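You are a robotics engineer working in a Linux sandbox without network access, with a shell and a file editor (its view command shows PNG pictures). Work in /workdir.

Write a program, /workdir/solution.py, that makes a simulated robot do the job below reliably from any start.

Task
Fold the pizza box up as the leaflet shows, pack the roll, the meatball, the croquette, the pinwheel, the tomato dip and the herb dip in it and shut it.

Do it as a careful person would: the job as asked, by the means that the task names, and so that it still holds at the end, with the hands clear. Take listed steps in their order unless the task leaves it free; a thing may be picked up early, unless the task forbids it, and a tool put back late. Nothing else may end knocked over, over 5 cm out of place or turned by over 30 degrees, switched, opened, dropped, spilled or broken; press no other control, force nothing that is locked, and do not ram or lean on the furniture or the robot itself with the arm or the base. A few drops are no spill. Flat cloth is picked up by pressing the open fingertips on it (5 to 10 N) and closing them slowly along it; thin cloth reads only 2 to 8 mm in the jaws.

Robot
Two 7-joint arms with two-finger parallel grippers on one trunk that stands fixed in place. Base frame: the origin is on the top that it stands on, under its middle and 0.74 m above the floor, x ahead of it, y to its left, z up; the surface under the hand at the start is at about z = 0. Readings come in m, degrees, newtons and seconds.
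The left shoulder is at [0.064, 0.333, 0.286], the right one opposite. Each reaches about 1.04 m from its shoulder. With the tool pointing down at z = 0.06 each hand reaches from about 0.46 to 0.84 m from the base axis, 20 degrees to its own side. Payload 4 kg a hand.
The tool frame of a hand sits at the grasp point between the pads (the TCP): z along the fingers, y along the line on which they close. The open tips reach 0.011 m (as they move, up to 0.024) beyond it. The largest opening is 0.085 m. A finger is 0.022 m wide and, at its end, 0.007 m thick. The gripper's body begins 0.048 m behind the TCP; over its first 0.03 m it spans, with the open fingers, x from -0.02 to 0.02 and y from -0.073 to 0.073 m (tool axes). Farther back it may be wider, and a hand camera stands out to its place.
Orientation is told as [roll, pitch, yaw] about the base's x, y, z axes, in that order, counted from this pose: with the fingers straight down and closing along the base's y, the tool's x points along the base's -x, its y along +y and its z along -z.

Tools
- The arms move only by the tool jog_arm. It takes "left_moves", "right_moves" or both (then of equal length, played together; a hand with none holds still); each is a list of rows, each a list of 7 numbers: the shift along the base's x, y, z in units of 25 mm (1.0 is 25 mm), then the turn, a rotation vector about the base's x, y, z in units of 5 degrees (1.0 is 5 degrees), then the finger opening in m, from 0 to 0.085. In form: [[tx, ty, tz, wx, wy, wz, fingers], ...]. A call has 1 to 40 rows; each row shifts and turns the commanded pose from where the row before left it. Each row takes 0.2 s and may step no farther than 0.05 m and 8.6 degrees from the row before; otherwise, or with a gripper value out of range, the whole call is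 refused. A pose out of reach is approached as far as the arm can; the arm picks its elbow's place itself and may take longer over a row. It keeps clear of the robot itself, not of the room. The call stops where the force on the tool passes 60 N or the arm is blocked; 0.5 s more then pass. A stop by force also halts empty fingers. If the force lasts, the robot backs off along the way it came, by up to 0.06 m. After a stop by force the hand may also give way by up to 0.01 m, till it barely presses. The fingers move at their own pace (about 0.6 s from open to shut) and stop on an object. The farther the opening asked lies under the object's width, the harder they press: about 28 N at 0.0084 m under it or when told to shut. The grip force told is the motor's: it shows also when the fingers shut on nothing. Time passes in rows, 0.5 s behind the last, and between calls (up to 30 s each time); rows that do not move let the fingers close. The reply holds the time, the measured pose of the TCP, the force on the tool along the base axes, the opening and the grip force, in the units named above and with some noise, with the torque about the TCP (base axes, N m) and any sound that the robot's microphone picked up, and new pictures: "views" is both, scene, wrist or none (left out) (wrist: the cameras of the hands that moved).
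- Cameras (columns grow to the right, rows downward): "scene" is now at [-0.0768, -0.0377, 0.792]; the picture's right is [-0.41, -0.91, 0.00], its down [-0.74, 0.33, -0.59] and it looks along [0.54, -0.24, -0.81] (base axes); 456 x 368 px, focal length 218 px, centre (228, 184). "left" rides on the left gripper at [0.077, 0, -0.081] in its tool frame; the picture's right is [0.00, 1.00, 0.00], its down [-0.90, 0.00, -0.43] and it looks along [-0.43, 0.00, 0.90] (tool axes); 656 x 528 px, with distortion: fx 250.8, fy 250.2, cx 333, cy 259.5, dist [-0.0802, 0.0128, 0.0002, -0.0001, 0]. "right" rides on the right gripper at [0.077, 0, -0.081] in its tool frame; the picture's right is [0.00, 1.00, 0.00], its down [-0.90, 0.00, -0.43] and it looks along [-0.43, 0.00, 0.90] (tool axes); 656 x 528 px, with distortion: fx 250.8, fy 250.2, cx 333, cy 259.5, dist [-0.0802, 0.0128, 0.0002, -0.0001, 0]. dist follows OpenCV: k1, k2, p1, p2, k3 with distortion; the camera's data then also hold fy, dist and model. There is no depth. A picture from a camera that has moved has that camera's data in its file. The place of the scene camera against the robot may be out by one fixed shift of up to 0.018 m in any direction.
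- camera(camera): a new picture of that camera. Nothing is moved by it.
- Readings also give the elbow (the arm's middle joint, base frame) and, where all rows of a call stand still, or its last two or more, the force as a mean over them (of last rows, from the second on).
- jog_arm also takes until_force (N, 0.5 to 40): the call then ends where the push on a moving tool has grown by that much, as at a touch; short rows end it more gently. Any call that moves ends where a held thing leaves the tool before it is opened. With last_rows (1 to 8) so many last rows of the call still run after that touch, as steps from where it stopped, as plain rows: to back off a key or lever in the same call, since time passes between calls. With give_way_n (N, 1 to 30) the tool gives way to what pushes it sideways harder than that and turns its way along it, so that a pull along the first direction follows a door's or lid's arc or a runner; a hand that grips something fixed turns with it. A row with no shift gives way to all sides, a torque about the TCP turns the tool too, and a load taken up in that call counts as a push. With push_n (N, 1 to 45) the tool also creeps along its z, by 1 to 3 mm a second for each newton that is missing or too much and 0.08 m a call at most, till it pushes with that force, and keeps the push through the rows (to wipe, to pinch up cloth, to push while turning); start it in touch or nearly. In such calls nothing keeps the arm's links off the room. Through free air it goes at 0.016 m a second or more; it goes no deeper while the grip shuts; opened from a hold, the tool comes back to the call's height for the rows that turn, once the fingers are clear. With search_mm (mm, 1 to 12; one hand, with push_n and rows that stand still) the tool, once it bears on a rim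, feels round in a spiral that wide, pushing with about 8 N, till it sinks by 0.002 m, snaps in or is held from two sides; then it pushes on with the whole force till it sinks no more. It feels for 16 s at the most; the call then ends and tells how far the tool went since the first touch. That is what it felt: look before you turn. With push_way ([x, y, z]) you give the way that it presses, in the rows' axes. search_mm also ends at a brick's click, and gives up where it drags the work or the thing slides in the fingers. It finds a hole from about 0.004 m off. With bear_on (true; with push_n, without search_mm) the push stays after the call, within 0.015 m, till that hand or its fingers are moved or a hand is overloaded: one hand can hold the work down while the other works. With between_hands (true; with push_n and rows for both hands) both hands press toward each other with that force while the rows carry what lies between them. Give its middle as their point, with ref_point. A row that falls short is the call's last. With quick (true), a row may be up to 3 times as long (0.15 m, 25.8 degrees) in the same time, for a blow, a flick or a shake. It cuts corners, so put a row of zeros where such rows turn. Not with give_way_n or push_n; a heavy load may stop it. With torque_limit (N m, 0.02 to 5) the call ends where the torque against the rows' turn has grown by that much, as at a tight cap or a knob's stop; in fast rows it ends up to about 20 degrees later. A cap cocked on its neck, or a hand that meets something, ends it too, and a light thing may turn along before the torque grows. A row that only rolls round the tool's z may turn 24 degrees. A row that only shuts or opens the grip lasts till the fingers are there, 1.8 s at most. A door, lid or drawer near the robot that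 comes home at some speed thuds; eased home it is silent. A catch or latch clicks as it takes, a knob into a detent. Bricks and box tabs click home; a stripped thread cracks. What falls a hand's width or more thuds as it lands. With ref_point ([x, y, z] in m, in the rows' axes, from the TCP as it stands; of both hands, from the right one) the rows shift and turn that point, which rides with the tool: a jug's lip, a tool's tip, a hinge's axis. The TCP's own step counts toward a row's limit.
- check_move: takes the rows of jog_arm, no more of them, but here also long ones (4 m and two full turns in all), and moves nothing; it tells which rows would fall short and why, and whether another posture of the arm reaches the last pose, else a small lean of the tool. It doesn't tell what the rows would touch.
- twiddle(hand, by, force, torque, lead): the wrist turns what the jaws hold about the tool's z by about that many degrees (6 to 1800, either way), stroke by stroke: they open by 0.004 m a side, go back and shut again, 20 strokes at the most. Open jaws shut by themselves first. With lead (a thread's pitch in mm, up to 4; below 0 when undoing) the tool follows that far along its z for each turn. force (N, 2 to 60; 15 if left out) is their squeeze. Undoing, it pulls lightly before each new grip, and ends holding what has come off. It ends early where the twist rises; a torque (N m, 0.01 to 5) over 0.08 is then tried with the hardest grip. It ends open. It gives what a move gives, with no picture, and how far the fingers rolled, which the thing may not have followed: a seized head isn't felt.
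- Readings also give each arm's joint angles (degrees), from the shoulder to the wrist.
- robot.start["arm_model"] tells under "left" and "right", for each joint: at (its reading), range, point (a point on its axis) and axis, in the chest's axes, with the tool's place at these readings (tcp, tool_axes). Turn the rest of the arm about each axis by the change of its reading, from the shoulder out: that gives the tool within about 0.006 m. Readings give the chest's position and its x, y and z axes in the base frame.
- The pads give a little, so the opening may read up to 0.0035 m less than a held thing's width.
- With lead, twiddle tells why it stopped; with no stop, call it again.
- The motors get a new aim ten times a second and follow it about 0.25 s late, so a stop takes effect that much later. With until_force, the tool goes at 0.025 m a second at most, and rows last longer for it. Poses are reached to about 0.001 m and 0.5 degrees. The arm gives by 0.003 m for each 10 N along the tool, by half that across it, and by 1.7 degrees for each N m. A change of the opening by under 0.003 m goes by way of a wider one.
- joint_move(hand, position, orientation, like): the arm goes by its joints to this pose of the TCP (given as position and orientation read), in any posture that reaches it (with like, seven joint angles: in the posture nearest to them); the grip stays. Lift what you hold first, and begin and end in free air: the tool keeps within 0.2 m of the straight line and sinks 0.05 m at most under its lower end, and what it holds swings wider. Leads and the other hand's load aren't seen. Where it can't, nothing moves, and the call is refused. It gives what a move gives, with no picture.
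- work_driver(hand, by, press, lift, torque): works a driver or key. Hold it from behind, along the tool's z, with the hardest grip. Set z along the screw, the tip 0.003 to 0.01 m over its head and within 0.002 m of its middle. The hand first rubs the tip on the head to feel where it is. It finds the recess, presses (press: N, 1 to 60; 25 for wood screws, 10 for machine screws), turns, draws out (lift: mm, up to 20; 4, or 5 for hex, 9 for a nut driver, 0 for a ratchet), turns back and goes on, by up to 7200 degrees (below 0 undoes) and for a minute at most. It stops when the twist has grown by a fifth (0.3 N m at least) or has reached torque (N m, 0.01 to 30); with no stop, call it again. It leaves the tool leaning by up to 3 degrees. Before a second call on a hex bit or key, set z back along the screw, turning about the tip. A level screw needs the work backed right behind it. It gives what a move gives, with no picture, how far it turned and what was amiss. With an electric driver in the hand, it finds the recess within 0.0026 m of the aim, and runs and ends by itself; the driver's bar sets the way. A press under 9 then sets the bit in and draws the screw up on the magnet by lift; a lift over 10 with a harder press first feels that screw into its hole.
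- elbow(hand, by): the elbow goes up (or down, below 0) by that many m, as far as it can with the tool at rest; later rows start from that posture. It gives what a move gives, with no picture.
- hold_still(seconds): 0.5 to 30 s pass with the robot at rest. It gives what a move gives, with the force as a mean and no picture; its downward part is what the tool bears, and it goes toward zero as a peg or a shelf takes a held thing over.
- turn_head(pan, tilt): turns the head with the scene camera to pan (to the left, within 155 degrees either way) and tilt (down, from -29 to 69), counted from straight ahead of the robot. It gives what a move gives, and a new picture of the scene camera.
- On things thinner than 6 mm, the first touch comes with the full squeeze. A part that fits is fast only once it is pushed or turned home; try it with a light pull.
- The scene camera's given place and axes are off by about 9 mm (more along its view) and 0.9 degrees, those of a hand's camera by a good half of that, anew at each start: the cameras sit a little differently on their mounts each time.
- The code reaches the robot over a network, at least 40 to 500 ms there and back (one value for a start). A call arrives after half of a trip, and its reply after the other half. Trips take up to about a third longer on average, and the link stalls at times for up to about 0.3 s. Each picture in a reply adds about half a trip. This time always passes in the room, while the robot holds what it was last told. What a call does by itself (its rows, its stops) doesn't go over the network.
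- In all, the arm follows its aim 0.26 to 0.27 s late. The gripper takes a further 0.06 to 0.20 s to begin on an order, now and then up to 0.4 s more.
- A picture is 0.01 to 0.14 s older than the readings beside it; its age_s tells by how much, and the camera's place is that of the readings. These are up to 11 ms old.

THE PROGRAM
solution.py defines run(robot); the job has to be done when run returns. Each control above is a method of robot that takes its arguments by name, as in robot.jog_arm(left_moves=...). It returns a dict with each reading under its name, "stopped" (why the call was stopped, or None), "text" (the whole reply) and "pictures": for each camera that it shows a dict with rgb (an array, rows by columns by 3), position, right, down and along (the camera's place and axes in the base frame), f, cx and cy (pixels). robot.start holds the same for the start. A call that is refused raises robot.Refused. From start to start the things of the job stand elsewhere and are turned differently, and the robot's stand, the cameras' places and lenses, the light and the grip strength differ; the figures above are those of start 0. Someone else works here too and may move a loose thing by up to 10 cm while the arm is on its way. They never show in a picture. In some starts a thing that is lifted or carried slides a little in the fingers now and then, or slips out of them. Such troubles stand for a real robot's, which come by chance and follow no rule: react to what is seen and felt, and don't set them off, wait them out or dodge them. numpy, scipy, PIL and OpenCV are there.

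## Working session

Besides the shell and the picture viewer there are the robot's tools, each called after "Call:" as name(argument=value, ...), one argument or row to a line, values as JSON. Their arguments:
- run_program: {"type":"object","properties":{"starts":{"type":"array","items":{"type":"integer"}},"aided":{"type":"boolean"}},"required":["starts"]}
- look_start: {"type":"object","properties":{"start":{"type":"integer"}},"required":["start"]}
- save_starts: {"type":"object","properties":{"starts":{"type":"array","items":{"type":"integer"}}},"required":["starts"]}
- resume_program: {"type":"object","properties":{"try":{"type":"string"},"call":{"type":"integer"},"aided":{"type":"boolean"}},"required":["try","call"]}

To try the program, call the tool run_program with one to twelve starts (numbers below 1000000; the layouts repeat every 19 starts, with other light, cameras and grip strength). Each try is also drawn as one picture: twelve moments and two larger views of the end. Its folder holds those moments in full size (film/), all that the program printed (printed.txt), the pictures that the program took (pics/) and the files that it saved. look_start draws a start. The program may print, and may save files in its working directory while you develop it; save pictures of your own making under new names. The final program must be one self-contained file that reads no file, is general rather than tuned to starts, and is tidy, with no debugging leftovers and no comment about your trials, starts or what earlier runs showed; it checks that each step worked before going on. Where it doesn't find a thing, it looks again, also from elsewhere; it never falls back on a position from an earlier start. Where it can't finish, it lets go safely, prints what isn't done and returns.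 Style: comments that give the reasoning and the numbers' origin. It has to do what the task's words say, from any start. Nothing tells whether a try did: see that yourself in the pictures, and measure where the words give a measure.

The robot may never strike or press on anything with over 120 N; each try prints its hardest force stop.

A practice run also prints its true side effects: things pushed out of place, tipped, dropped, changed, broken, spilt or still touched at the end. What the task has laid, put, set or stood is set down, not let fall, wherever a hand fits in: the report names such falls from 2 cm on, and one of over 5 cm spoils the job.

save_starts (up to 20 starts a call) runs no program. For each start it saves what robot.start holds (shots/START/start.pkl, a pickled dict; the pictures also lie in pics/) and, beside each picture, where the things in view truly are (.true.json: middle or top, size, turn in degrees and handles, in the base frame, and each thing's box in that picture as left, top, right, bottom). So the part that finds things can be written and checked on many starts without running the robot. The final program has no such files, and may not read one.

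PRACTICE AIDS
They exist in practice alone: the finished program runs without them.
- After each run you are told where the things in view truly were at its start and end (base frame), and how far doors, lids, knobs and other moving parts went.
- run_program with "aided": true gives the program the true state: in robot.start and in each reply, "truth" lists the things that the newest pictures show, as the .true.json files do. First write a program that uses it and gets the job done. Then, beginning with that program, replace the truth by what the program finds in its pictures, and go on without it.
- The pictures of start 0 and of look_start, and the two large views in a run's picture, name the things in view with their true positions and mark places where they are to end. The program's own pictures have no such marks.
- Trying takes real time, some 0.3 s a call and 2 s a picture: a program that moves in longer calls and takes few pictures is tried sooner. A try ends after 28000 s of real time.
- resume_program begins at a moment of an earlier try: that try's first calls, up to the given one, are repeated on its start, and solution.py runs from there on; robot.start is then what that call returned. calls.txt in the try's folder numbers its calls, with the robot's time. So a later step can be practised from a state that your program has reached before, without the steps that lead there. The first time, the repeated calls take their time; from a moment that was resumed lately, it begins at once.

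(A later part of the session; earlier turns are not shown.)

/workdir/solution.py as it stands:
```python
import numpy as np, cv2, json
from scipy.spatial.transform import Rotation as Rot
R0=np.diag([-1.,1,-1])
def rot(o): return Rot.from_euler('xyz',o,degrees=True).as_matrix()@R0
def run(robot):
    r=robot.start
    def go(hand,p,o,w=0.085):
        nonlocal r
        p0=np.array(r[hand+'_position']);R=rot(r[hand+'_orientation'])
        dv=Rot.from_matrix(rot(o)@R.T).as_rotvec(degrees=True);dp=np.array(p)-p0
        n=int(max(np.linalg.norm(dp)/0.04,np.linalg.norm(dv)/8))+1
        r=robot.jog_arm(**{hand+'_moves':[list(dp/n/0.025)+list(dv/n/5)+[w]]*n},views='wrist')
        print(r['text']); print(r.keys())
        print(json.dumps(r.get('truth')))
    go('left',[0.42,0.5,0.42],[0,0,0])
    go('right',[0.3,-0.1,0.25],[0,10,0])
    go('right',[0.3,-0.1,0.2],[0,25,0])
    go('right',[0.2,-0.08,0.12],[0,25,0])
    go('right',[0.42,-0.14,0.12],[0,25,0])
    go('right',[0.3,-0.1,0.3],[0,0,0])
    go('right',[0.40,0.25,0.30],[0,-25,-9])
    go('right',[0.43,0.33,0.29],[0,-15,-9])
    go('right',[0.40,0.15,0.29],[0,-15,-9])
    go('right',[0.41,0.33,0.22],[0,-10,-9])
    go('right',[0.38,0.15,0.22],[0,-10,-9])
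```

View /workdir/pics/maps.png

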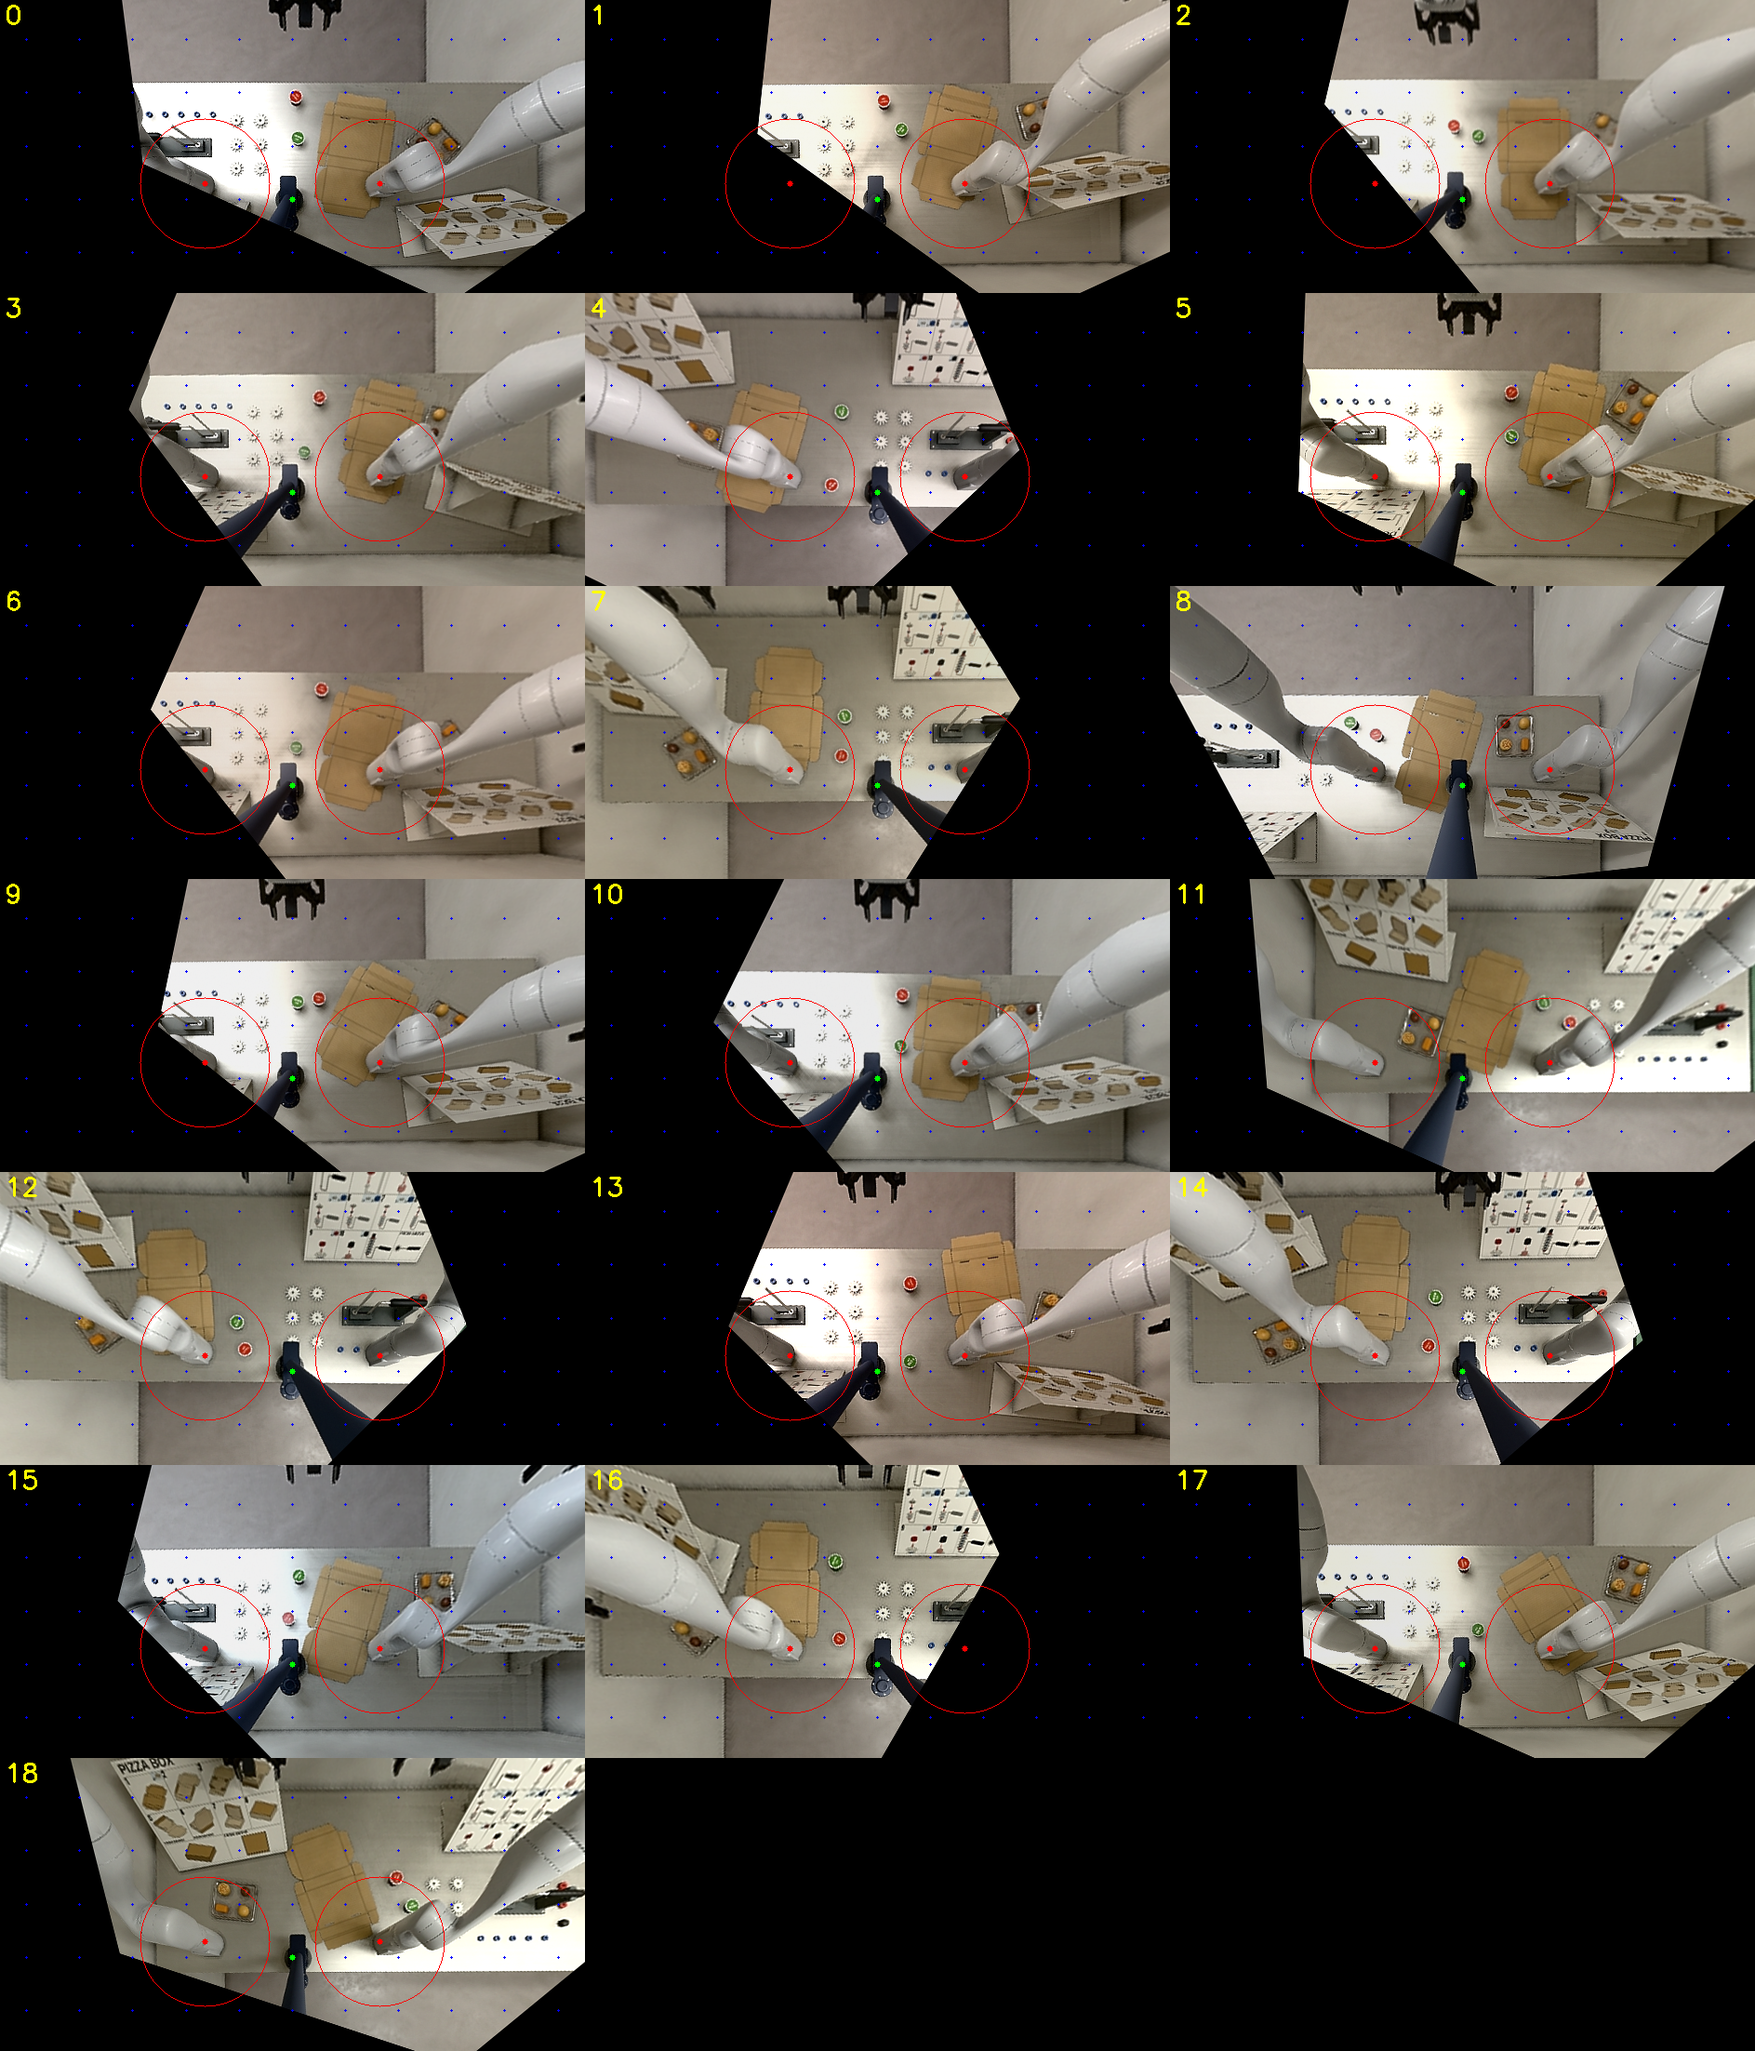

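```bash
mkdir -p /workdir/dev; cd /workdir; cat > dev/lib.py <<'E'
import numpy as np, cv2, json, pickle
from scipy.spatial.transform import Rotation as Rot
R0=np.diag([-1.,1,-1]); HANDS=('left','right')
np.set_printoptions(precision=1,suppress=True,linewidth=200)
_log=open('log.txt','w')
def log(*a): print(*a,file=_log,flush=True)
def rv(v): return Rot.from_rotvec(np.asarray(v,float),degrees=True).as_matrix()
def rx(a): return rv([a,0,0])
def ry(a): return rv([0,a,0])
def rz(a): return rv([0,0,a])
def sind(a): return np.sin(np.radians(a))
def cosd(a): return np.cos(np.radians(a))
def rot(o): return Rot.from_euler('xyz',o,degrees=True).as_matrix()@R0
def down(cam): return rz(cam+180)@R0     # camera side towards azimuth cam
def reach(w): return 11+np.sqrt(57.5**2-(w/2-5.5)**2)-44.0
A=lambda *a: np.array(a,float)
class Rig:
    """poses: (tip point mm, R, w mm), in the frame self.o/self.B"""
    def __init__(s,robot):
        s.robot=robot; s.r=robot.start; s.T={}; s.n=0; s.cmd={}
        s.o=np.zeros(3); s.B=np.eye(3); s.note(s.r)
        for h in HANDS: s.sync(h,True)
    def note(s,r):
        s.r=r; s.seen={t['name']:t for t in r.get('truth') or []}; s.T.update(s.seen)
    def sync(s,h,first=False):
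        w=s.cmd[h][2] if not first else (0 if s.r[h+'_grip_force']>5 else min(85,max(0,s.r[h+'_width']*1000)))
        s.cmd[h]=(np.array(s.r[h+'_position'])*1000,rot(s.r[h+'_orientation']),w)
    def frame(s,o,yaw): s.o=A(o[0],o[1],0); s.B=rz(yaw); s.yaw=yaw
    def truebox(s):
        t=s.T['pizza box inside']; return np.array(t['top'][:2])*1000,t['yaw']
    def at(s,h):
        p,R,w=s.cmd[h]; return (s.B.T@(p+R[:,2]*reach(w)-s.o),s.B.T@R,w)
    def meas(s,h):
        p,R,w=np.array(s.r[h+'_position'])*1000,rot(s.r[h+'_orientation']),s.r[h+'_width']*1000
        return (s.B.T@(p+R[:,2]*reach(w)-s.o),s.B.T@R,w)
    def force(s,h): return s.B.T@np.array(s.r[h+'_contact_force'])
    def status(s,hands,tag=''):
        t=f'#{s.n} {s.r["clock"]:.0f}s {tag} '
        for h in hands:
            p,R,w=s.meas(h); t+=f'{h[0]} tip{p} err{p-s.at(h)[0]} w{w:.1f} g{s.r[h+"_grip_force"]:.0f} F{s.force(h)} '
        ex=[l for l in s.r['text'].split('\n') if not l.startswith(('left_','right_','clock','chest','head','stops so')) and 'joints allow' not in l]
        log(t,*ex)
    def play(s,paths,tag='',**kw):
        n=max(len(p) for p in paths.values())
        for i in range(0,n,40):
            args={}
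            for h,path in paths.items():
                rows=[];p0,Ra,_=s.cmd[h]
                for k in range(i,min(n,i+40)):
                    t,R,w=path[min(k,len(path)-1)]; R=s.B@R; p=s.o+s.B@t-R[:,2]*reach(w)
                    rows.append([*((p-p0)/25),*(Rot.from_matrix(R@Ra.T).as_rotvec(degrees=True)/5),min(.085,max(0,w/1000))]); p0,Ra=p,R
                s.cmd[h]=(p,R,w); args[h+'_moves']=[[float(x) for x in r] for r in rows]
            s.note(s.robot.jog_arm(**args,**kw)); s.n+=1
            s.status(paths,tag)
            if s.r['stopped']:
                for h in paths: s.sync(h)
                return False
        return True
    def seg(s,a,b,step=30,turn=8,dw=90):
        v=Rot.from_matrix(b[1]@a[1].T).as_rotvec(degrees=True); d=np.asarray(b[0],float)-a[0]
        n=int(max(np.linalg.norm(d)/step,np.linalg.norm(v)/turn,abs(b[2]-a[2])/dw))+1
        return [(a[0]+d*k/n,rv(v*k/n)@a[1],a[2]+(b[2]-a[2])*k/n) for k in range(1,n+1)]
    def path(s,h,*way,**kw):
        a=s.at(h); out=[]
        for b in way:
            b=tuple(b)+(None,)*(3-len(b))
            b=(a[0] if b[0] is None else np.asarray(b[0],float),a[1] if b[1] is None else b[1],a[2] if b[2] is None else b[2])
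            out+=s.seg(a,b,**kw); a=b
        return out
    def go(s,h,*way,step=30,turn=8,dw=90,rest=0,tag='',**kw):
        p=s.path(h,*way,step=step,turn=turn,dw=dw); return s.play({h:p+p[-1:]*rest},tag,**kw)
    def jm(s,h,t,R,like=None):
        w=s.cmd[h][2];R=s.B@R; p=s.o+s.B@np.asarray(t,float)-R[:,2]*reach(w)
        kw={} if like is None else dict(like=like)
        s.note(s.robot.joint_move(hand=h,position=list(p/1000),orientation=list(Rot.from_matrix(R@R0.T).as_euler('xyz',degrees=True)),**kw)); s.n+=1
        s.cmd[h]=(p,R,w); s.status([h],'jm'); log('   q',s.r[h+'_joint angles'])
    def look(s,*cams,tag=''):
        seen={}
        for c in cams:
            r=s.robot.camera(camera=c); s.n+=1
            seen.update({t['name']:t for t in r.get('truth') or []})
            cv2.imwrite(f'v{s.n:03d}_{c}.png',r['pictures'][c]['rgb'][:,:,::-1])
        s.T.update(seen)
        t=' '.join(f"{''.join(x[0] for x in n.split()[2:]).upper()}={v['now']:.0f}" for n,v in sorted(seen.items()) if 'now' in v and n.startswith('pizza'))
        if 'pizza box' in seen:
            b=seen['pizza box'];t+=f" box{s.B.T@(np.array(b['centre'])*1000-s.o)+A(0,1.8,0)} yaw{b['yaw']} tilt{b['tilt']}"
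        log(f'#{s.n} LOOK {tag}',t)
E
cat > mk.sh <<'E'
#!/bin/bash
cd /workdir; cat dev/lib.py "$@" > solution.py; python3 -m py_compile solution.py
E
chmod +x mk.sh
cat > last.py <<'E'
import glob,sys,os,cv2,numpy as np
d=sorted(glob.glob('/workdir/runs/*'),key=lambda p:int(os.path.basename(p).split('_')[0]))[-1]
print(d)
for f in glob.glob(d+'/**/log.txt',recursive=True): print(open(f).read())
if os.path.exists(d+'/printed.txt'): print(open(d+'/printed.txt').read()[-1500:])
fs=sorted(glob.glob(d+'/**/v[0-9]*.png',recursive=True))
if fs:
    ims=[]
    for f in fs[-12:]:
        im=cv2.imread(f)
        if 'scene' not in f: im=im[:430]
        im=cv2.resize(im,(492,322),interpolation=cv2.INTER_AREA); im=(255*(im/255.)**.7).astype(np.uint8)
        cv2.putText(im,os.path.basename(f)[1:-4],(5,315),0,.6,(0,255,255),2); ims.append(im)
    while len(ims)%3: ims.append(ims[0]*0)
    cv2.imwrite('/workdir/pics/last.png',np.vstack([np.hstack(ims[i:i+3]) for i in range(0,len(ims),3)]))
E
cat > dev/e1.py <<'E'
def run(robot):
    g=Rig(robot); L,R='left','right'
    g.frame(*g.truebox())
    g.go(L,((0,30,200),down(180)),((0,30,15),))
    g.go(L,((0,30,-10),),until_force=5,tag='touch')
    p=g.at(L)[0]
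    g.go(L,(p-A(0,0,3),),rest=2)
    g.look(L,'scene')
    p,Q,w=g.at(L)
    g.frame((310,-130),-90)
    g.go(L,(p,Q),step=10,turn=2,rest=2,tag='drag')
    g.look(L,'scene')
    g.go(L,((0,30,40),),((-60,0,40),None,0),((-60,0,10),ry(-15)@down(180),0))
    g.frame(*g.truebox())
    g.go(L,((-60,0,-10),),until_force=5,tag='touch')
    g.go(L,(g.at(L)[0]-A(0,0,3),),rest=2)
    g.go(R,((200,0,100),down(-90)))
    g.look(R,'scene')
E
./mk.sh dev/e1.py
```

```text
(no output)
```

Call:
run_program(
  starts=[11],
  aided=true,
)

```text
start 11: the program ran to its end; ended at 24 s after 14 calls; force stops 0; side effects: pizza box is still touched; picture: runs/004_start11/film.png
truly, at the start (base frame, m): pizza box middle [0.195, -0.081, 0.002], turned -107.0 degrees; roll middle [0.205, 0.095, 0.019], turned -23.0 degrees; pizza box inside top [0.197, -0.082, 0.003], turned -107.0 degrees; meatball middle [0.227, 0.164, 0.019], turned -23.0 degrees; croquette middle [0.129, 0.119, 0.017], turned -23.0 degrees; pinwheel middle [0.151, 0.188, 0.014], turned -23.0 degrees; tomato dip middle [0.204, -0.409, 0.015], turned 6.0 degrees; herb dip middle [0.278, -0.312, 0.015], turned -162.0 degrees; pizza box leaflet middle [0.494, 0.236, 0.133], turned -99.0 degrees; pizza box left lid wing middle [0.409, -0.034, 0.002], turned to 0.0 degrees (shut 90.0, open 0.0); pizza box left back ear middle [0.321, 0.002, 0.002], turned to 0.0 degrees (shut 90.0, open 0.0); pizza box right lid wing middle [0.347, -0.239, 0.002], turned to 0.0 degrees (shut 90.0, open 0.0); pizza box lid flap middle [0.459, -0.161, 0.002], turned to 0.0 degrees (shut 90.0, open 0.0); pizza box left side middle [0.229, 0.03, 0.002], turned to 0.0 degrees (shut 90.0, open 0.0); pizza box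 lid middle [0.375, -0.136, 0.002], turned to 0.0 degrees (shut 90.0, open 0.0); baking tray middle [0.178, 0.142, 0.006], turned 72.0 degrees
truly, at the end (base frame, m): pizza box middle [0.261, -0.118, 0.002], turned -100.0 degrees; roll middle [0.205, 0.095, 0.019], turned -23.0 degrees; pizza box inside top [0.262, -0.118, 0.003], turned -100.0 degrees; meatball middle [0.227, 0.164, 0.019], turned -23.0 degrees; croquette middle [0.129, 0.119, 0.017], turned -23.0 degrees; pinwheel middle [0.151, 0.188, 0.014], turned -23.0 degrees; tomato dip middle [0.204, -0.409, 0.015], turned 6.0 degrees; herb dip middle [0.278, -0.312, 0.015], turned -162.0 degrees; pizza box left side middle [0.282, -0.003, 0.002], turned to 0.2 degrees (shut 90.0, open 0.0); pizza box left back ear middle [0.376, -0.021, 0.002], turned to 0.2 degrees (shut 90.0, open 0.0); pizza box back wall middle [0.356, -0.135, 0.002], turned to 0.0 degrees (shut 90.0, open 0.0); pizza box left front ear middle [0.185, 0.014, 0.002], turned to 0.0 degrees (shut 90.0, open 0.0); pizza box front wall middle [0.166, -0.1, 0.002], turned to 0.1 degrees (shut 90.0, open 0.0); pizza box right side middle [0.24, -0.233, 0.002], turned to 0.2 degrees (shut 90.0, open 0.0); pizza box wall top middle [0.143, -0.096, 0.002], turned to -0.0 degrees (shut 90.0, open 0.0); pizza box right back ear middle [0.334, -0.25, 0.002], turned to 0.3 degrees (shut 90.0, open 0.0)
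truly, parts that move: pizza box left lid wing turns from 90 (shut) to 0 (open) degrees: 0 at the start, 0 to 0.1 on the way, 0.1 at the end; pizza box left back ear turns from 90 (shut) to 0 (open) degrees: 0 at the start, 0 to 0.2 on the way, 0.2 at the end; pizza box right lid wing turns from 90 (shut) to 0 (open) degrees: 0 at the start, 0 to 0.1 on the way, 0.1 at the end; pizza box lid flap turns from 90 (shut) to 0 (open) degrees: 0 at the start, 0 to 0 on the way, 0 at the end; pizza box left side turns from 90 (shut) to 0 (open) degrees: 0 at the start, 0 to 0.2 on the way, 0.2 at the end; pizza box lid turns from 90 (shut) to 0 (open) degrees: 0 at the start, 0 to 0 on the way, -0 at the end; pizza box back wall turns from 90 (shut) to 0 (open) degrees: -0 at the start, -0 to -0 on the way, 0 at the end; pizza box right side turns from 90 (shut) to 0 (open) degrees: 0 at the start, 0 to 0.2 on the way, 0.2 at the end
```

```bash
cd /workdir; python3 last.py
```

```text
/workdir/runs/004_start11
#1 5s  l tip[-0.4 29.6 15.2] err[-0.4 -0.4  0.2] w85.5 g0 F[-0.  -0.3 -0.6] 
#2 7s touch l tip[-0.6 29.   2.9] err[-0.6 -1.  12.9] w85.5 g0 F[-0.4 -0.2  1.8]  stopped in row 1 (left hand): the force on the tool changed by as much as was asked; the commanded pose now lies on the row's line, as far along as the tool got
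#3 8s  l tip[-0.1 30.   2.8] err[0.5 1.  3.1] w85.5 g0 F[-2.2 -1.5  6.8] 
#5 LOOK  BW=0 FW=0 LBE=0 LS=0 L=-0 RBE=0 RS=0 WT=-0 box[ 0.6 -0.1  2. ] yaw-107.0 tilt0
#6 13s drag l tip[-0.1 29.3  2.7] err[0.5 0.3 3. ] w86.2 g1 F[-2.2 -2.  11.1] 
#8 LOOK  BW=0 LBE=0 LLW=0 LS=0 L=-0 RBE=0 RLW=0 RS=0 box[-12.  -46.2   2. ] yaw-101.0 tilt0
#9 16s  l tip[-60.8   1.4  10.1] err[-0.8  1.4  0.1] w0.0 g18 F[-0.4 -0.3  1. ] 
#10 18s touch l tip[-58.2  27.9   5.6] err[ 1.8 27.9 15.6] w0.0 g12 F[-0.2 -0.4  1.1]  stopped in row 1 (left hand): the force on the tool changed by as much as was asked; the commanded pose now lies on the row's line, as far along as the tool got
#11 20s  l tip[-58.4  28.6   5.1] err[-0.2  0.7  2.5] w0.0 g12 F[-2.2 -0.8  8.3] 
#12 23s  r tip[196.5  14.7 113. ] err[-3.5 14.7 13. ] w85.0 g0 F[0.3 0.5 0.8]  right hand out of reach, approached as far as the arm can: row 11 (row 11: joint 4 at its end (1 is at the shoulder); short by 0.021 m and 1.0 degrees)
#14 LOOK  BW=0 FW=0 LBE=0 LFE=0 LS=0 RBE=0 RS=0 WT=-0 box[-0.4 -1.3  2. ] yaw-100.0 tilt0
```

View /workdir/pics/last.png

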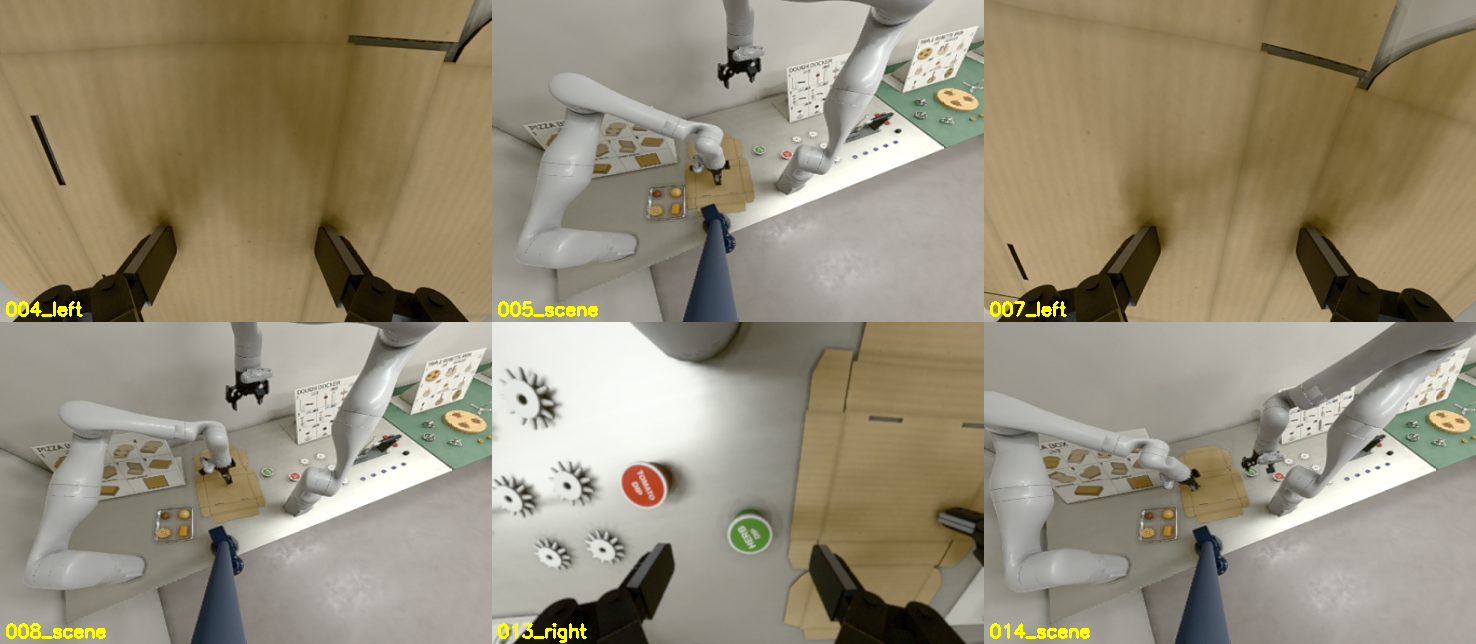

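```bash
cd /workdir; cat > dev/e1.py <<'E'
def run(robot):
    g=Rig(robot); L,R='left','right'
    g.look('scene')
    g.frame(*g.truebox())
    g.go(L,(g.at(L)[0]+A(0,0,50),),((-105,0,60),down(90),85))
    g.go(R,((60,40,60),ry(20)@down(0),0),((60,40,12),))
    g.go(R,((60,40,-10),),until_force=5,tag='touch')
    g.go(R,(g.at(R)[0]-A(0,0,8),),rest=2)
    # outer finger at -u; tool tilted so the inner finger hovers
    def pose(f,tilt,w):
        Q=ry(-tilt)@down(90)
        return (A(*f)+ry(-tilt)@A(w/2,0,0),Q,w)
    g.go(L,pose((-142,0,8),5,70))
    g.go(L,pose((-142,0,-5),5,70),until_force=3,tag='table')
    z=g.meas(L)[0][2]-35*sind(5)+.4
    g.go(L,pose((-142,0,z),5,70),rest=2)
    g.look(L)
    for u in (-138,-137,-136,-135,-134):
        g.go(L,pose((u,0,z),5,70),rest=2,tag=str(u))
        if g.force(L)[0]<-3: break
    r=-96.5-u
    for a in (10,20,30,45,60):
        g.go(L,pose((-96.5-r*cosd(a)-1.5*sind(a),0,z+39*sind(a)-a/20),5,70),step=2,rest=2,tag=str(a))
        g.look(L)
    g.go(L,pose((-150,0,20),5,85),step=5)
    g.look(L,'scene')
E
./mk.sh dev/e1.py
```

```text
(no output)
```

Call:
resume_program(
  try="004_start11",
  call=14,
  aided=true,
)

```text
start 11: the program ran to its end; ended at 61 s after 27 calls; force stops 0; side effects: none; picture: runs/005_start11/film.png
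truly, at the start (base frame, m): pizza box middle [0.195, -0.081, 0.002], turned -107.0 degrees; roll middle [0.205, 0.095, 0.019], turned -23.0 degrees; pizza box inside top [0.197, -0.082, 0.003], turned -107.0 degrees; meatball middle [0.227, 0.164, 0.019], turned -23.0 degrees; croquette middle [0.129, 0.119, 0.017], turned -23.0 degrees; pinwheel middle [0.151, 0.188, 0.014], turned -23.0 degrees; tomato dip middle [0.204, -0.409, 0.015], turned 6.0 degrees; herb dip middle [0.278, -0.312, 0.015], turned -162.0 degrees; pizza box leaflet middle [0.494, 0.236, 0.133], turned -99.0 degrees; pizza box left lid wing middle [0.409, -0.034, 0.002], turned to 0.0 degrees (shut 90.0, open 0.0); pizza box left back ear middle [0.321, 0.002, 0.002], turned to 0.0 degrees (shut 90.0, open 0.0); pizza box right lid wing middle [0.347, -0.239, 0.002], turned to 0.0 degrees (shut 90.0, open 0.0); pizza box lid flap middle [0.459, -0.161, 0.002], turned to 0.0 degrees (shut 90.0, open 0.0); pizza box left side middle [0.229, 0.03, 0.002], turned to 0.0 degrees (shut 90.0, open 0.0); pizza box lid middle [0.375, -0.136, 0.002], turned to 0.0 degrees (shut 90.0, open 0.0); baking tray middle [0.178, 0.142, 0.006], turned 72.0 degrees
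truly, at the end (base frame, m): pizza box middle [0.261, -0.118, 0.002], turned -100.0 degrees; roll middle [0.205, 0.095, 0.019], turned -23.0 degrees; pizza box inside top [0.262, -0.118, 0.003], turned -100.0 degrees; meatball middle [0.227, 0.164, 0.019], turned -23.0 degrees; croquette middle [0.129, 0.119, 0.017], turned -23.0 degrees; pinwheel middle [0.151, 0.188, 0.014], turned -23.0 degrees; tomato dip middle [0.204, -0.409, 0.015], turned 6.0 degrees; herb dip middle [0.278, -0.312, 0.015], turned -162.0 degrees; pizza box left side middle [0.282, -0.003, 0.002], turned to 0.2 degrees (shut 90.0, open 0.0); pizza box left back ear middle [0.376, -0.021, 0.002], turned to 0.2 degrees (shut 90.0, open 0.0); pizza box back wall middle [0.356, -0.135, 0.002], turned to 0.0 degrees (shut 90.0, open 0.0); pizza box right side middle [0.24, -0.232, 0.002], turned to 0.2 degrees (shut 90.0, open 0.0); pizza box left front ear middle [0.185, 0.015, 0.002], turned to 0.0 degrees (shut 90.0, open 0.0); pizza box right back ear middle [0.334, -0.25, 0.002], turned to 0.3 degrees (shut 90.0, open 0.0); pizza box front wall middle [0.166, -0.1, 0.002], turned to 0.1 degrees (shut 90.0, open 0.0); pizza box wall top middle [0.143, -0.096, 0.002], turned to -0.0 degrees (shut 90.0, open 0.0)
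truly, parts that move: pizza box left lid wing turns from 90 (shut) to 0 (open) degrees: 0 at the start, 0 to 0.1 on the way, 0.1 at the end; pizza box left back ear turns from 90 (shut) to 0 (open) degrees: 0 at the start, 0 to 0.2 on the way, 0.2 at the end; pizza box right lid wing turns from 90 (shut) to 0 (open) degrees: 0 at the start, 0 to 0.1 on the way, 0.1 at the end; pizza box lid flap turns from 90 (shut) to 0 (open) degrees: 0 at the start, 0 to 0 on the way, 0 at the end; pizza box left side turns from 90 (shut) to 0 (open) degrees: 0 at the start, 0 to 0.2 on the way, 0.2 at the end; pizza box lid turns from 90 (shut) to 0 (open) degrees: 0 at the start, 0 to 0 on the way, -0 at the end; pizza box back wall turns from 90 (shut) to 0 (open) degrees: -0 at the start, -0 to -0 on the way, 0 at the end; pizza box right side turns from 90 (shut) to 0 (open) degrees: 0 at the start, 0 to 0.2 on the way, 0.2 at the end
```

```bash
cd /workdir; python3 last.py
```

```text
/workdir/runs/005_start11
#1 LOOK  BW=0 FW=0 LBE=0 LFE=0 LS=0 RBE=0 RS=0 WT=-0 box[ 261.  -116.2    2. ] yaw-100.0 tilt0
#2 27s  l tip[-69.8  22.5  53.4] err[35.2 22.5 -6.6] w25.5 g0 F[-0.7  0.1  1. ]  left hand out of reach, approached as far as the arm can: row 6 (row 6: joint 7 at its end (1 is at the shoulder); short by 0.002 m and 3.0 degrees)
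#3 28s  r tip[184.5  17.8 107.7] err[124.5 -22.2  95.7] w71.1 g0 F[-0.3 -0.6 -0.3]  right hand out of reach, approached as far as the arm can: row 2 (row 2: joint 4 at its end (1 is at the shoulder); short by 0.011 m and 8.0 degrees)
#4 30s touch r tip[183.7  18.8  95.9] err[123.7 -21.2 105.9] w0.0 g18 F[0.3 0.5 0.4]  right hand out of reach, approached as far as the arm can: row 1 (row 1: joint 4 at its end (1 is at the shoulder); short by 0.019 m and 0.0 degrees)
#5 31s  r tip[183.2  19.8  92.6] err[123.2 -20.2 110.6] w0.0 g18 F[-0.4 -0.2  0.4]  right hand out of reach, approached as far as the arm can: row 1 (row 1: joint 4 at its end (1 is at the shoulder); short by 0.005 m and 0.0 degrees)
#6 32s  l tip[-74.8  23.8  52.2] err[32.3 23.8 41.1] w78.5 g0 F[-0.8  0.5  0.1]  left hand out of reach, approached as far as the arm can: row 1 (row 1: joint 7 at its end (1 is at the shoulder); short by 0.009 m and 1.0 degrees)
#7 34s table l tip[-74.7  23.4  36.3] err[32.4 23.4 38.3] w70.3 g0 F[-0.   0.7  0.3] 
#8 36s  l tip[-73.8  24.6  75.3] err[33.3 24.6 38.6] w70.3 g0 F[ 0.  -0.2  0.1] 
#9 LOOK  BW=0 FW=0 LBE=0 LFE=0 LS=0 RBE=0 RFE=0 RS=0 box[0.2 0.8 2. ] yaw-100.0 tilt0
#10 37s -138 l tip[-69.6  23.4  75.3] err[33.6 23.4 38.6] w70.3 g0 F[0. 0. 0.] 
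#11 39s -137 l tip[-68.8  23.1  75.1] err[33.3 23.1 38.4] w70.3 g0 F[ 0.1  0.4 -0.6] 
#12 40s -136 l tip[-67.6  22.7  75. ] err[33.5 22.7 38.3] w70.3 g0 F[ 0.2 -0.7  0.5] 
#13 42s -135 l tip[-67.6  22.7  75. ] err[32.5 22.7 38.3] w70.3 g0 F[ 0.6 -0.7  0. ] 
#14 43s -134 l tip[-66.4  22.5  75.3] err[32.8 22.5 38.6] w70.3 g0 F[-1.   0.1 -0.4] 
#15 45s 10 l tip[-65.4  23.1  81.1] err[33.5 23.1 38.1] w70.3 g0 F[ 1.2 -0.5  0.7] 
#16 LOOK  BW=0 FW=0 LBE=0 LFE=0 LS=0 RBE=0 RFE=0 RS=0 box[0.2 0.8 2. ] yaw-100.0 tilt0
#17 48s 20 l tip[-63.3  23.4  86.6] err[34.1 23.4 37.6] w70.3 g0 F[-0.5 -0.1 -0.5] 
#18 LOOK  BW=0 FW=0 LBE=0 LFE=0 LS=0 RBE=0 RFE=0 RS=0 box[0.2 0.8 2. ] yaw-100.0 tilt0
#19 50s 30 l tip[-61.6  23.7  92.4] err[33.3 23.7 37.7] w70.3 g0 F[-0.1  0.2  0.2] 
#20 LOOK  BW=0 FW=0 LBE=0 LFE=0 LS=0 RBE=0 RFE=0 RS=0 box[0.2 0.8 2. ] yaw-100.0 tilt0
#21 53s 45 l tip[-55.5  22.9 100.3] err[33.7 22.9 38.3] w70.3 g0 F[1.1 0.2 0.3] 
#22 LOOK  BW=0 FW=0 LBE=0 LFE=0 LS=0 RBE=0 RFE=0 RS=0 box[0.2 0.8 2. ] yaw-100.0 tilt0
#23 56s 60 l tip[-47.4  22.8 106. ] err[34.2 22.8 38.5] w70.3 g0 F[ 0.2 -0.8  0.3] 
#24 LOOK  BW=0 FW=0 LBE=0 LFE=0 LS=0 RBE=0 RFE=0 RS=0 box[0.2 0.8 2. ] yaw-100.0 tilt0
#25 59s  l tip[-74.7  22.2  60.7] err[32.9 22.2 36.9] w84.5 g0 F[ 0.1  0.2 -0.4] 
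#27 LOOK  BW=0 FW=0 LBE=0 LFE=0 LS=0 RBE=0 RS=0 WT=-0 box[0.2 0.8 2. ] yaw-100.0 tilt0
```

View /workdir/pics/last.png

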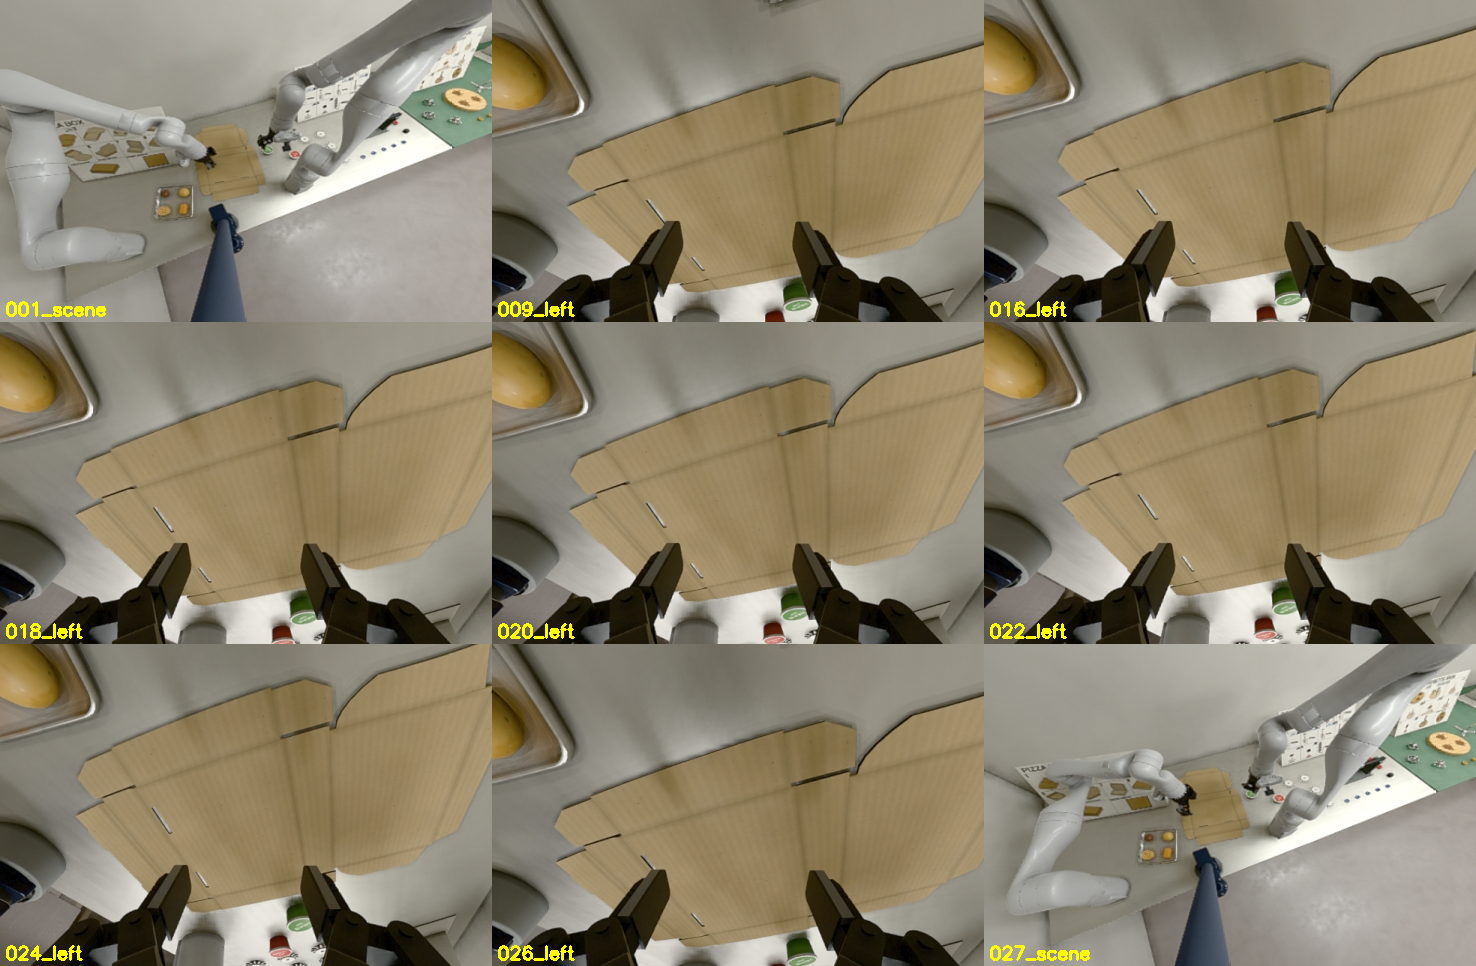

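```bash
cd /workdir; cat > k0.py <<'E'
import pickle,numpy as np
from scipy.spatial.transform import Rotation as Rot
np.set_printoptions(precision=4,suppress=True,linewidth=200)
for s in (0,11):
  m=pickle.load(open(f'shots/{s}/start.pkl','rb'))['arm_model']
  for h in m:
    a=m[h];R=np.eye(3);t=np.zeros(3);o=[]
    for i in range(7):
        p=np.array(a['point'][i]);ax=np.array(a['axis'][i])
        o.append(np.r_[R@p+t,R@ax])
        Q=Rot.from_rotvec(ax*-a['at'][i],degrees=True).as_matrix()
        t=t+R@(p-Q@p);R=R@Q
    if s==0: print(np.array(o))
    print(s,h,R@a['tcp']+t,(R@np.array(a['tool_axes']).T).T.ravel())
for s in range(19):
    st=pickle.load(open(f'shots/{s}/start.pkl','rb'));print(s,np.round(st['left_joint angles']),np.round(st['right_joint angles']))
E
python3 k0.py
```

```text
[[ 0.06    0.33   -0.1283  0.      0.     -1.    ]
 [ 0.0599  0.3354  0.      0.      1.      0.    ]
 [ 0.06    0.3418  0.2104  0.      0.      1.    ]
 [ 0.06    0.3354  0.4208  0.0001  1.     -0.    ]
 [ 0.06    0.329   0.6292  0.0001  0.0001  1.    ]
 [ 0.06    0.3288  0.7351  0.0001  1.     -0.0001]
 [ 0.06    0.3286  0.9026  0.0001  0.0001  1.    ]]
0 left [0.0601 0.3286 1.0446] [-1.      0.      0.0001 -0.     -1.      0.0001  0.0001  0.0001  1.    ]
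[[ 0.06   -0.33   -0.1283  0.      0.      1.    ]
 [ 0.06   -0.3354  0.      0.      1.      0.    ]
 [ 0.06   -0.3417  0.2104 -0.0001  0.0001 -1.    ]
 [ 0.06   -0.3353  0.4208  0.      0.9999  0.    ]
 [ 0.06   -0.329   0.6293 -0.0001 -0.0001 -1.    ]
 [ 0.0601 -0.3288  0.7351 -0.      1.     -0.    ]
 [ 0.0601 -0.3287  0.9026 -0.0002 -0.     -1.    ]]
0 right [ 0.0602 -0.3287  1.0446] [-1.      0.      0.0002 -0.     -1.      0.      0.0002  0.      1.    ]
11 left [0.0599 0.3287 1.0446] [-1.     -0.     -0.0002  0.     -1.      0.0001 -0.0002  0.0001  1.    ]
11 right [ 0.0599 -0.3288  1.0446] [-1.      0.0001 -0.     -0.0001 -1.      0.     -0.      0.      1.    ]
0 [ 54.  25.   6.  71.  -2.  84. 131.] [ -61.   26.   17.   87.   -8.   69. -101.]
1 [ 36.  49. -16.  35.  12.  97. 135.] [ -24.   25.   26.   71.  -11.   87. -131.]
2 [ 48.  24.   2.  87.  -1.  70. 134.] [ -38.    6.   38.   96.   -4.   79. -103.]
3 [ 27.  43. -23.  40.  16.  99. 138.] [ -61.    6.   13.   98.   -1.   76. -106.]
4 [-78.  23.  17.  80.  -7.  77. -84.] [ 45.  22.  -2.  82.   1.  76. 133.]
5 [ 43.  25.  -7.  85.   3.  70. 129.] [ -47.    5.   29.   96.   -3.   79. -104.]
6 [ 34.  48. -16.  38.  11.  95. 136.] [-83.  24.  10.  84.  -4.  72. -87.]
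7 [   5.   12.   35.  101.   -8.   69. -148.] [ 53.  27.   2.  74.  -1.  79. 129.]
8 [  2.  13. -25.  91.   5.  77. 153.] [-13.  32. -48.  86.  25.  73. 142.]
9 [ 50.  24.   3.  80.  -1.  75. 132.] [-87.  24.   4.  85.  -2.  71. -89.]
10 [ 48.  27.  -3.  80.   2.  72. 128.] [ -46.    5.   29.   96.   -3.   79. -104.]
11 [  7.  22. -30.  88.  11.  73. 141.] [-43.  34. -84.  87.  34.  89. 140.]
12 [-64.  26.  40.  80. -16.  81. -76.] [ 52.  27.   1.  68.  -0.  85. 128.]
13 [ 36.  26. -19.  81.   9.  75. 124.] [-84.  25.   8.  87.  -4.  68. -87.]
14 [  -2.   14.   31.   97.   -7.   71. -145.] [ 45.  24.  -3.  86.   1.  70. 132.]
15 [ 54.  27.   3.  64.  -1.  88. 129.] [ -33.   22.   11.   82.   -4.   77. -135.]
16 [-86.   5.   5.  97.  -0.  78. -90.] [ 52.  27.  -1.  70.   0.  83. 128.]
17 [ 32.  40.  -5.  46.   3.  94. 144.] [ -60.   25.   18.   83.   -8.   74. -101.]
18 [ 12.  25. -29.  86.  12.  72. 138.] [-46.  41. -88.  96.  41.  84. 133.]
```

```bash
cd /workdir; cat >> dev/lib.py <<'E'
    def post(s,h,t,R,sw=None):
        w=s.cmd[h][2];Q=s.B@R; p=s.o+s.B@np.asarray(t,float)-Q[:,2]*reach(w)
        S=np.arange(-70,71,5.) if sw is None else A(sw)
        q=ik(h,p,Q,S); m=np.min(LIM-np.abs(q),-1); i=np.argmax(np.minimum(m,30)-.1*np.abs(S))
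        log('   like',q[i],S[i]); s.jm(h,t,R,[float(x) for x in q[i]])
LIM=A(175,126,175,145,175,117,175)
def ik(h,p,R,sw):
    sg=1 if h=='left' else -1; S=A(60,330*sg,285.8); W=p-309.5*R[:,2]; d=np.linalg.norm(W-S); n=(W-S)/d
    a=(420.8**2-314.3**2+d*d)/(2*d); r=np.sqrt(max(1,420.8**2-a*a))
    up=A(0,0,1)-n*n[2]; up/=np.linalg.norm(up); side=np.cross(up,n)*sg
    E=S+a*n+r*(cosd(sw)[:,None]*up+sind(sw)[:,None]*side)
    u=E-S;u/=np.linalg.norm(u,axis=1)[:,None]; f=W-E; f/=np.linalg.norm(f,axis=1)[:,None]
    un=lambda v:v/np.linalg.norm(v,axis=-1,keepdims=True)
    ang=lambda a,b,ax:np.degrees(np.arctan2((np.cross(a,b)*ax).sum(-1),(a*b).sum(-1)))
    Z=A(0,0,1);z=R[:,2]; y2=un(np.cross(Z,u)); y4=un(np.cross(u,f)); y6=un(np.cross(f,z))
    return np.stack([-sg*ang(A(0,1,0),y2,Z),ang(Z,u,y2),sg*ang(y2,y4,u),ang(u,f,y4),sg*ang(y4,y6,f),ang(f,z,y6),sg*ang(y6,-R[:,1],z)],-1)
E
python3 - <<'E'
import re
s=open('/workdir/dev/lib.py').read()
s=s.replace("            if s.r['stopped']:\n","            if 'out of reach' in s.r['text']: raise SystemExit\n            if s.r['stopped']:\n")
open('/workdir/dev/lib.py','w').write(s)
s=open('/workdir/dev/e1.py').read()
s=s.replace("g.go(L,(g.at(L)[0]+A(0,0,50),),((-105,0,60),down(90),85))","g.go(L,(g.at(L)[0]+A(0,0,100),));g.post(L,(-105,0,100),down(90))")
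s=s.replace("g.go(R,((60,40,60),ry(20)@down(0),0),((60,40,12),))","g.post(R,(70,50,100),rx(-15)@ry(10)@down(0));g.go(R,((70,50,12),None,0))")
open('/workdir/dev/e1.py','w').write(s)
E
./mk.sh dev/e1.py
```

```text
(no output)
```

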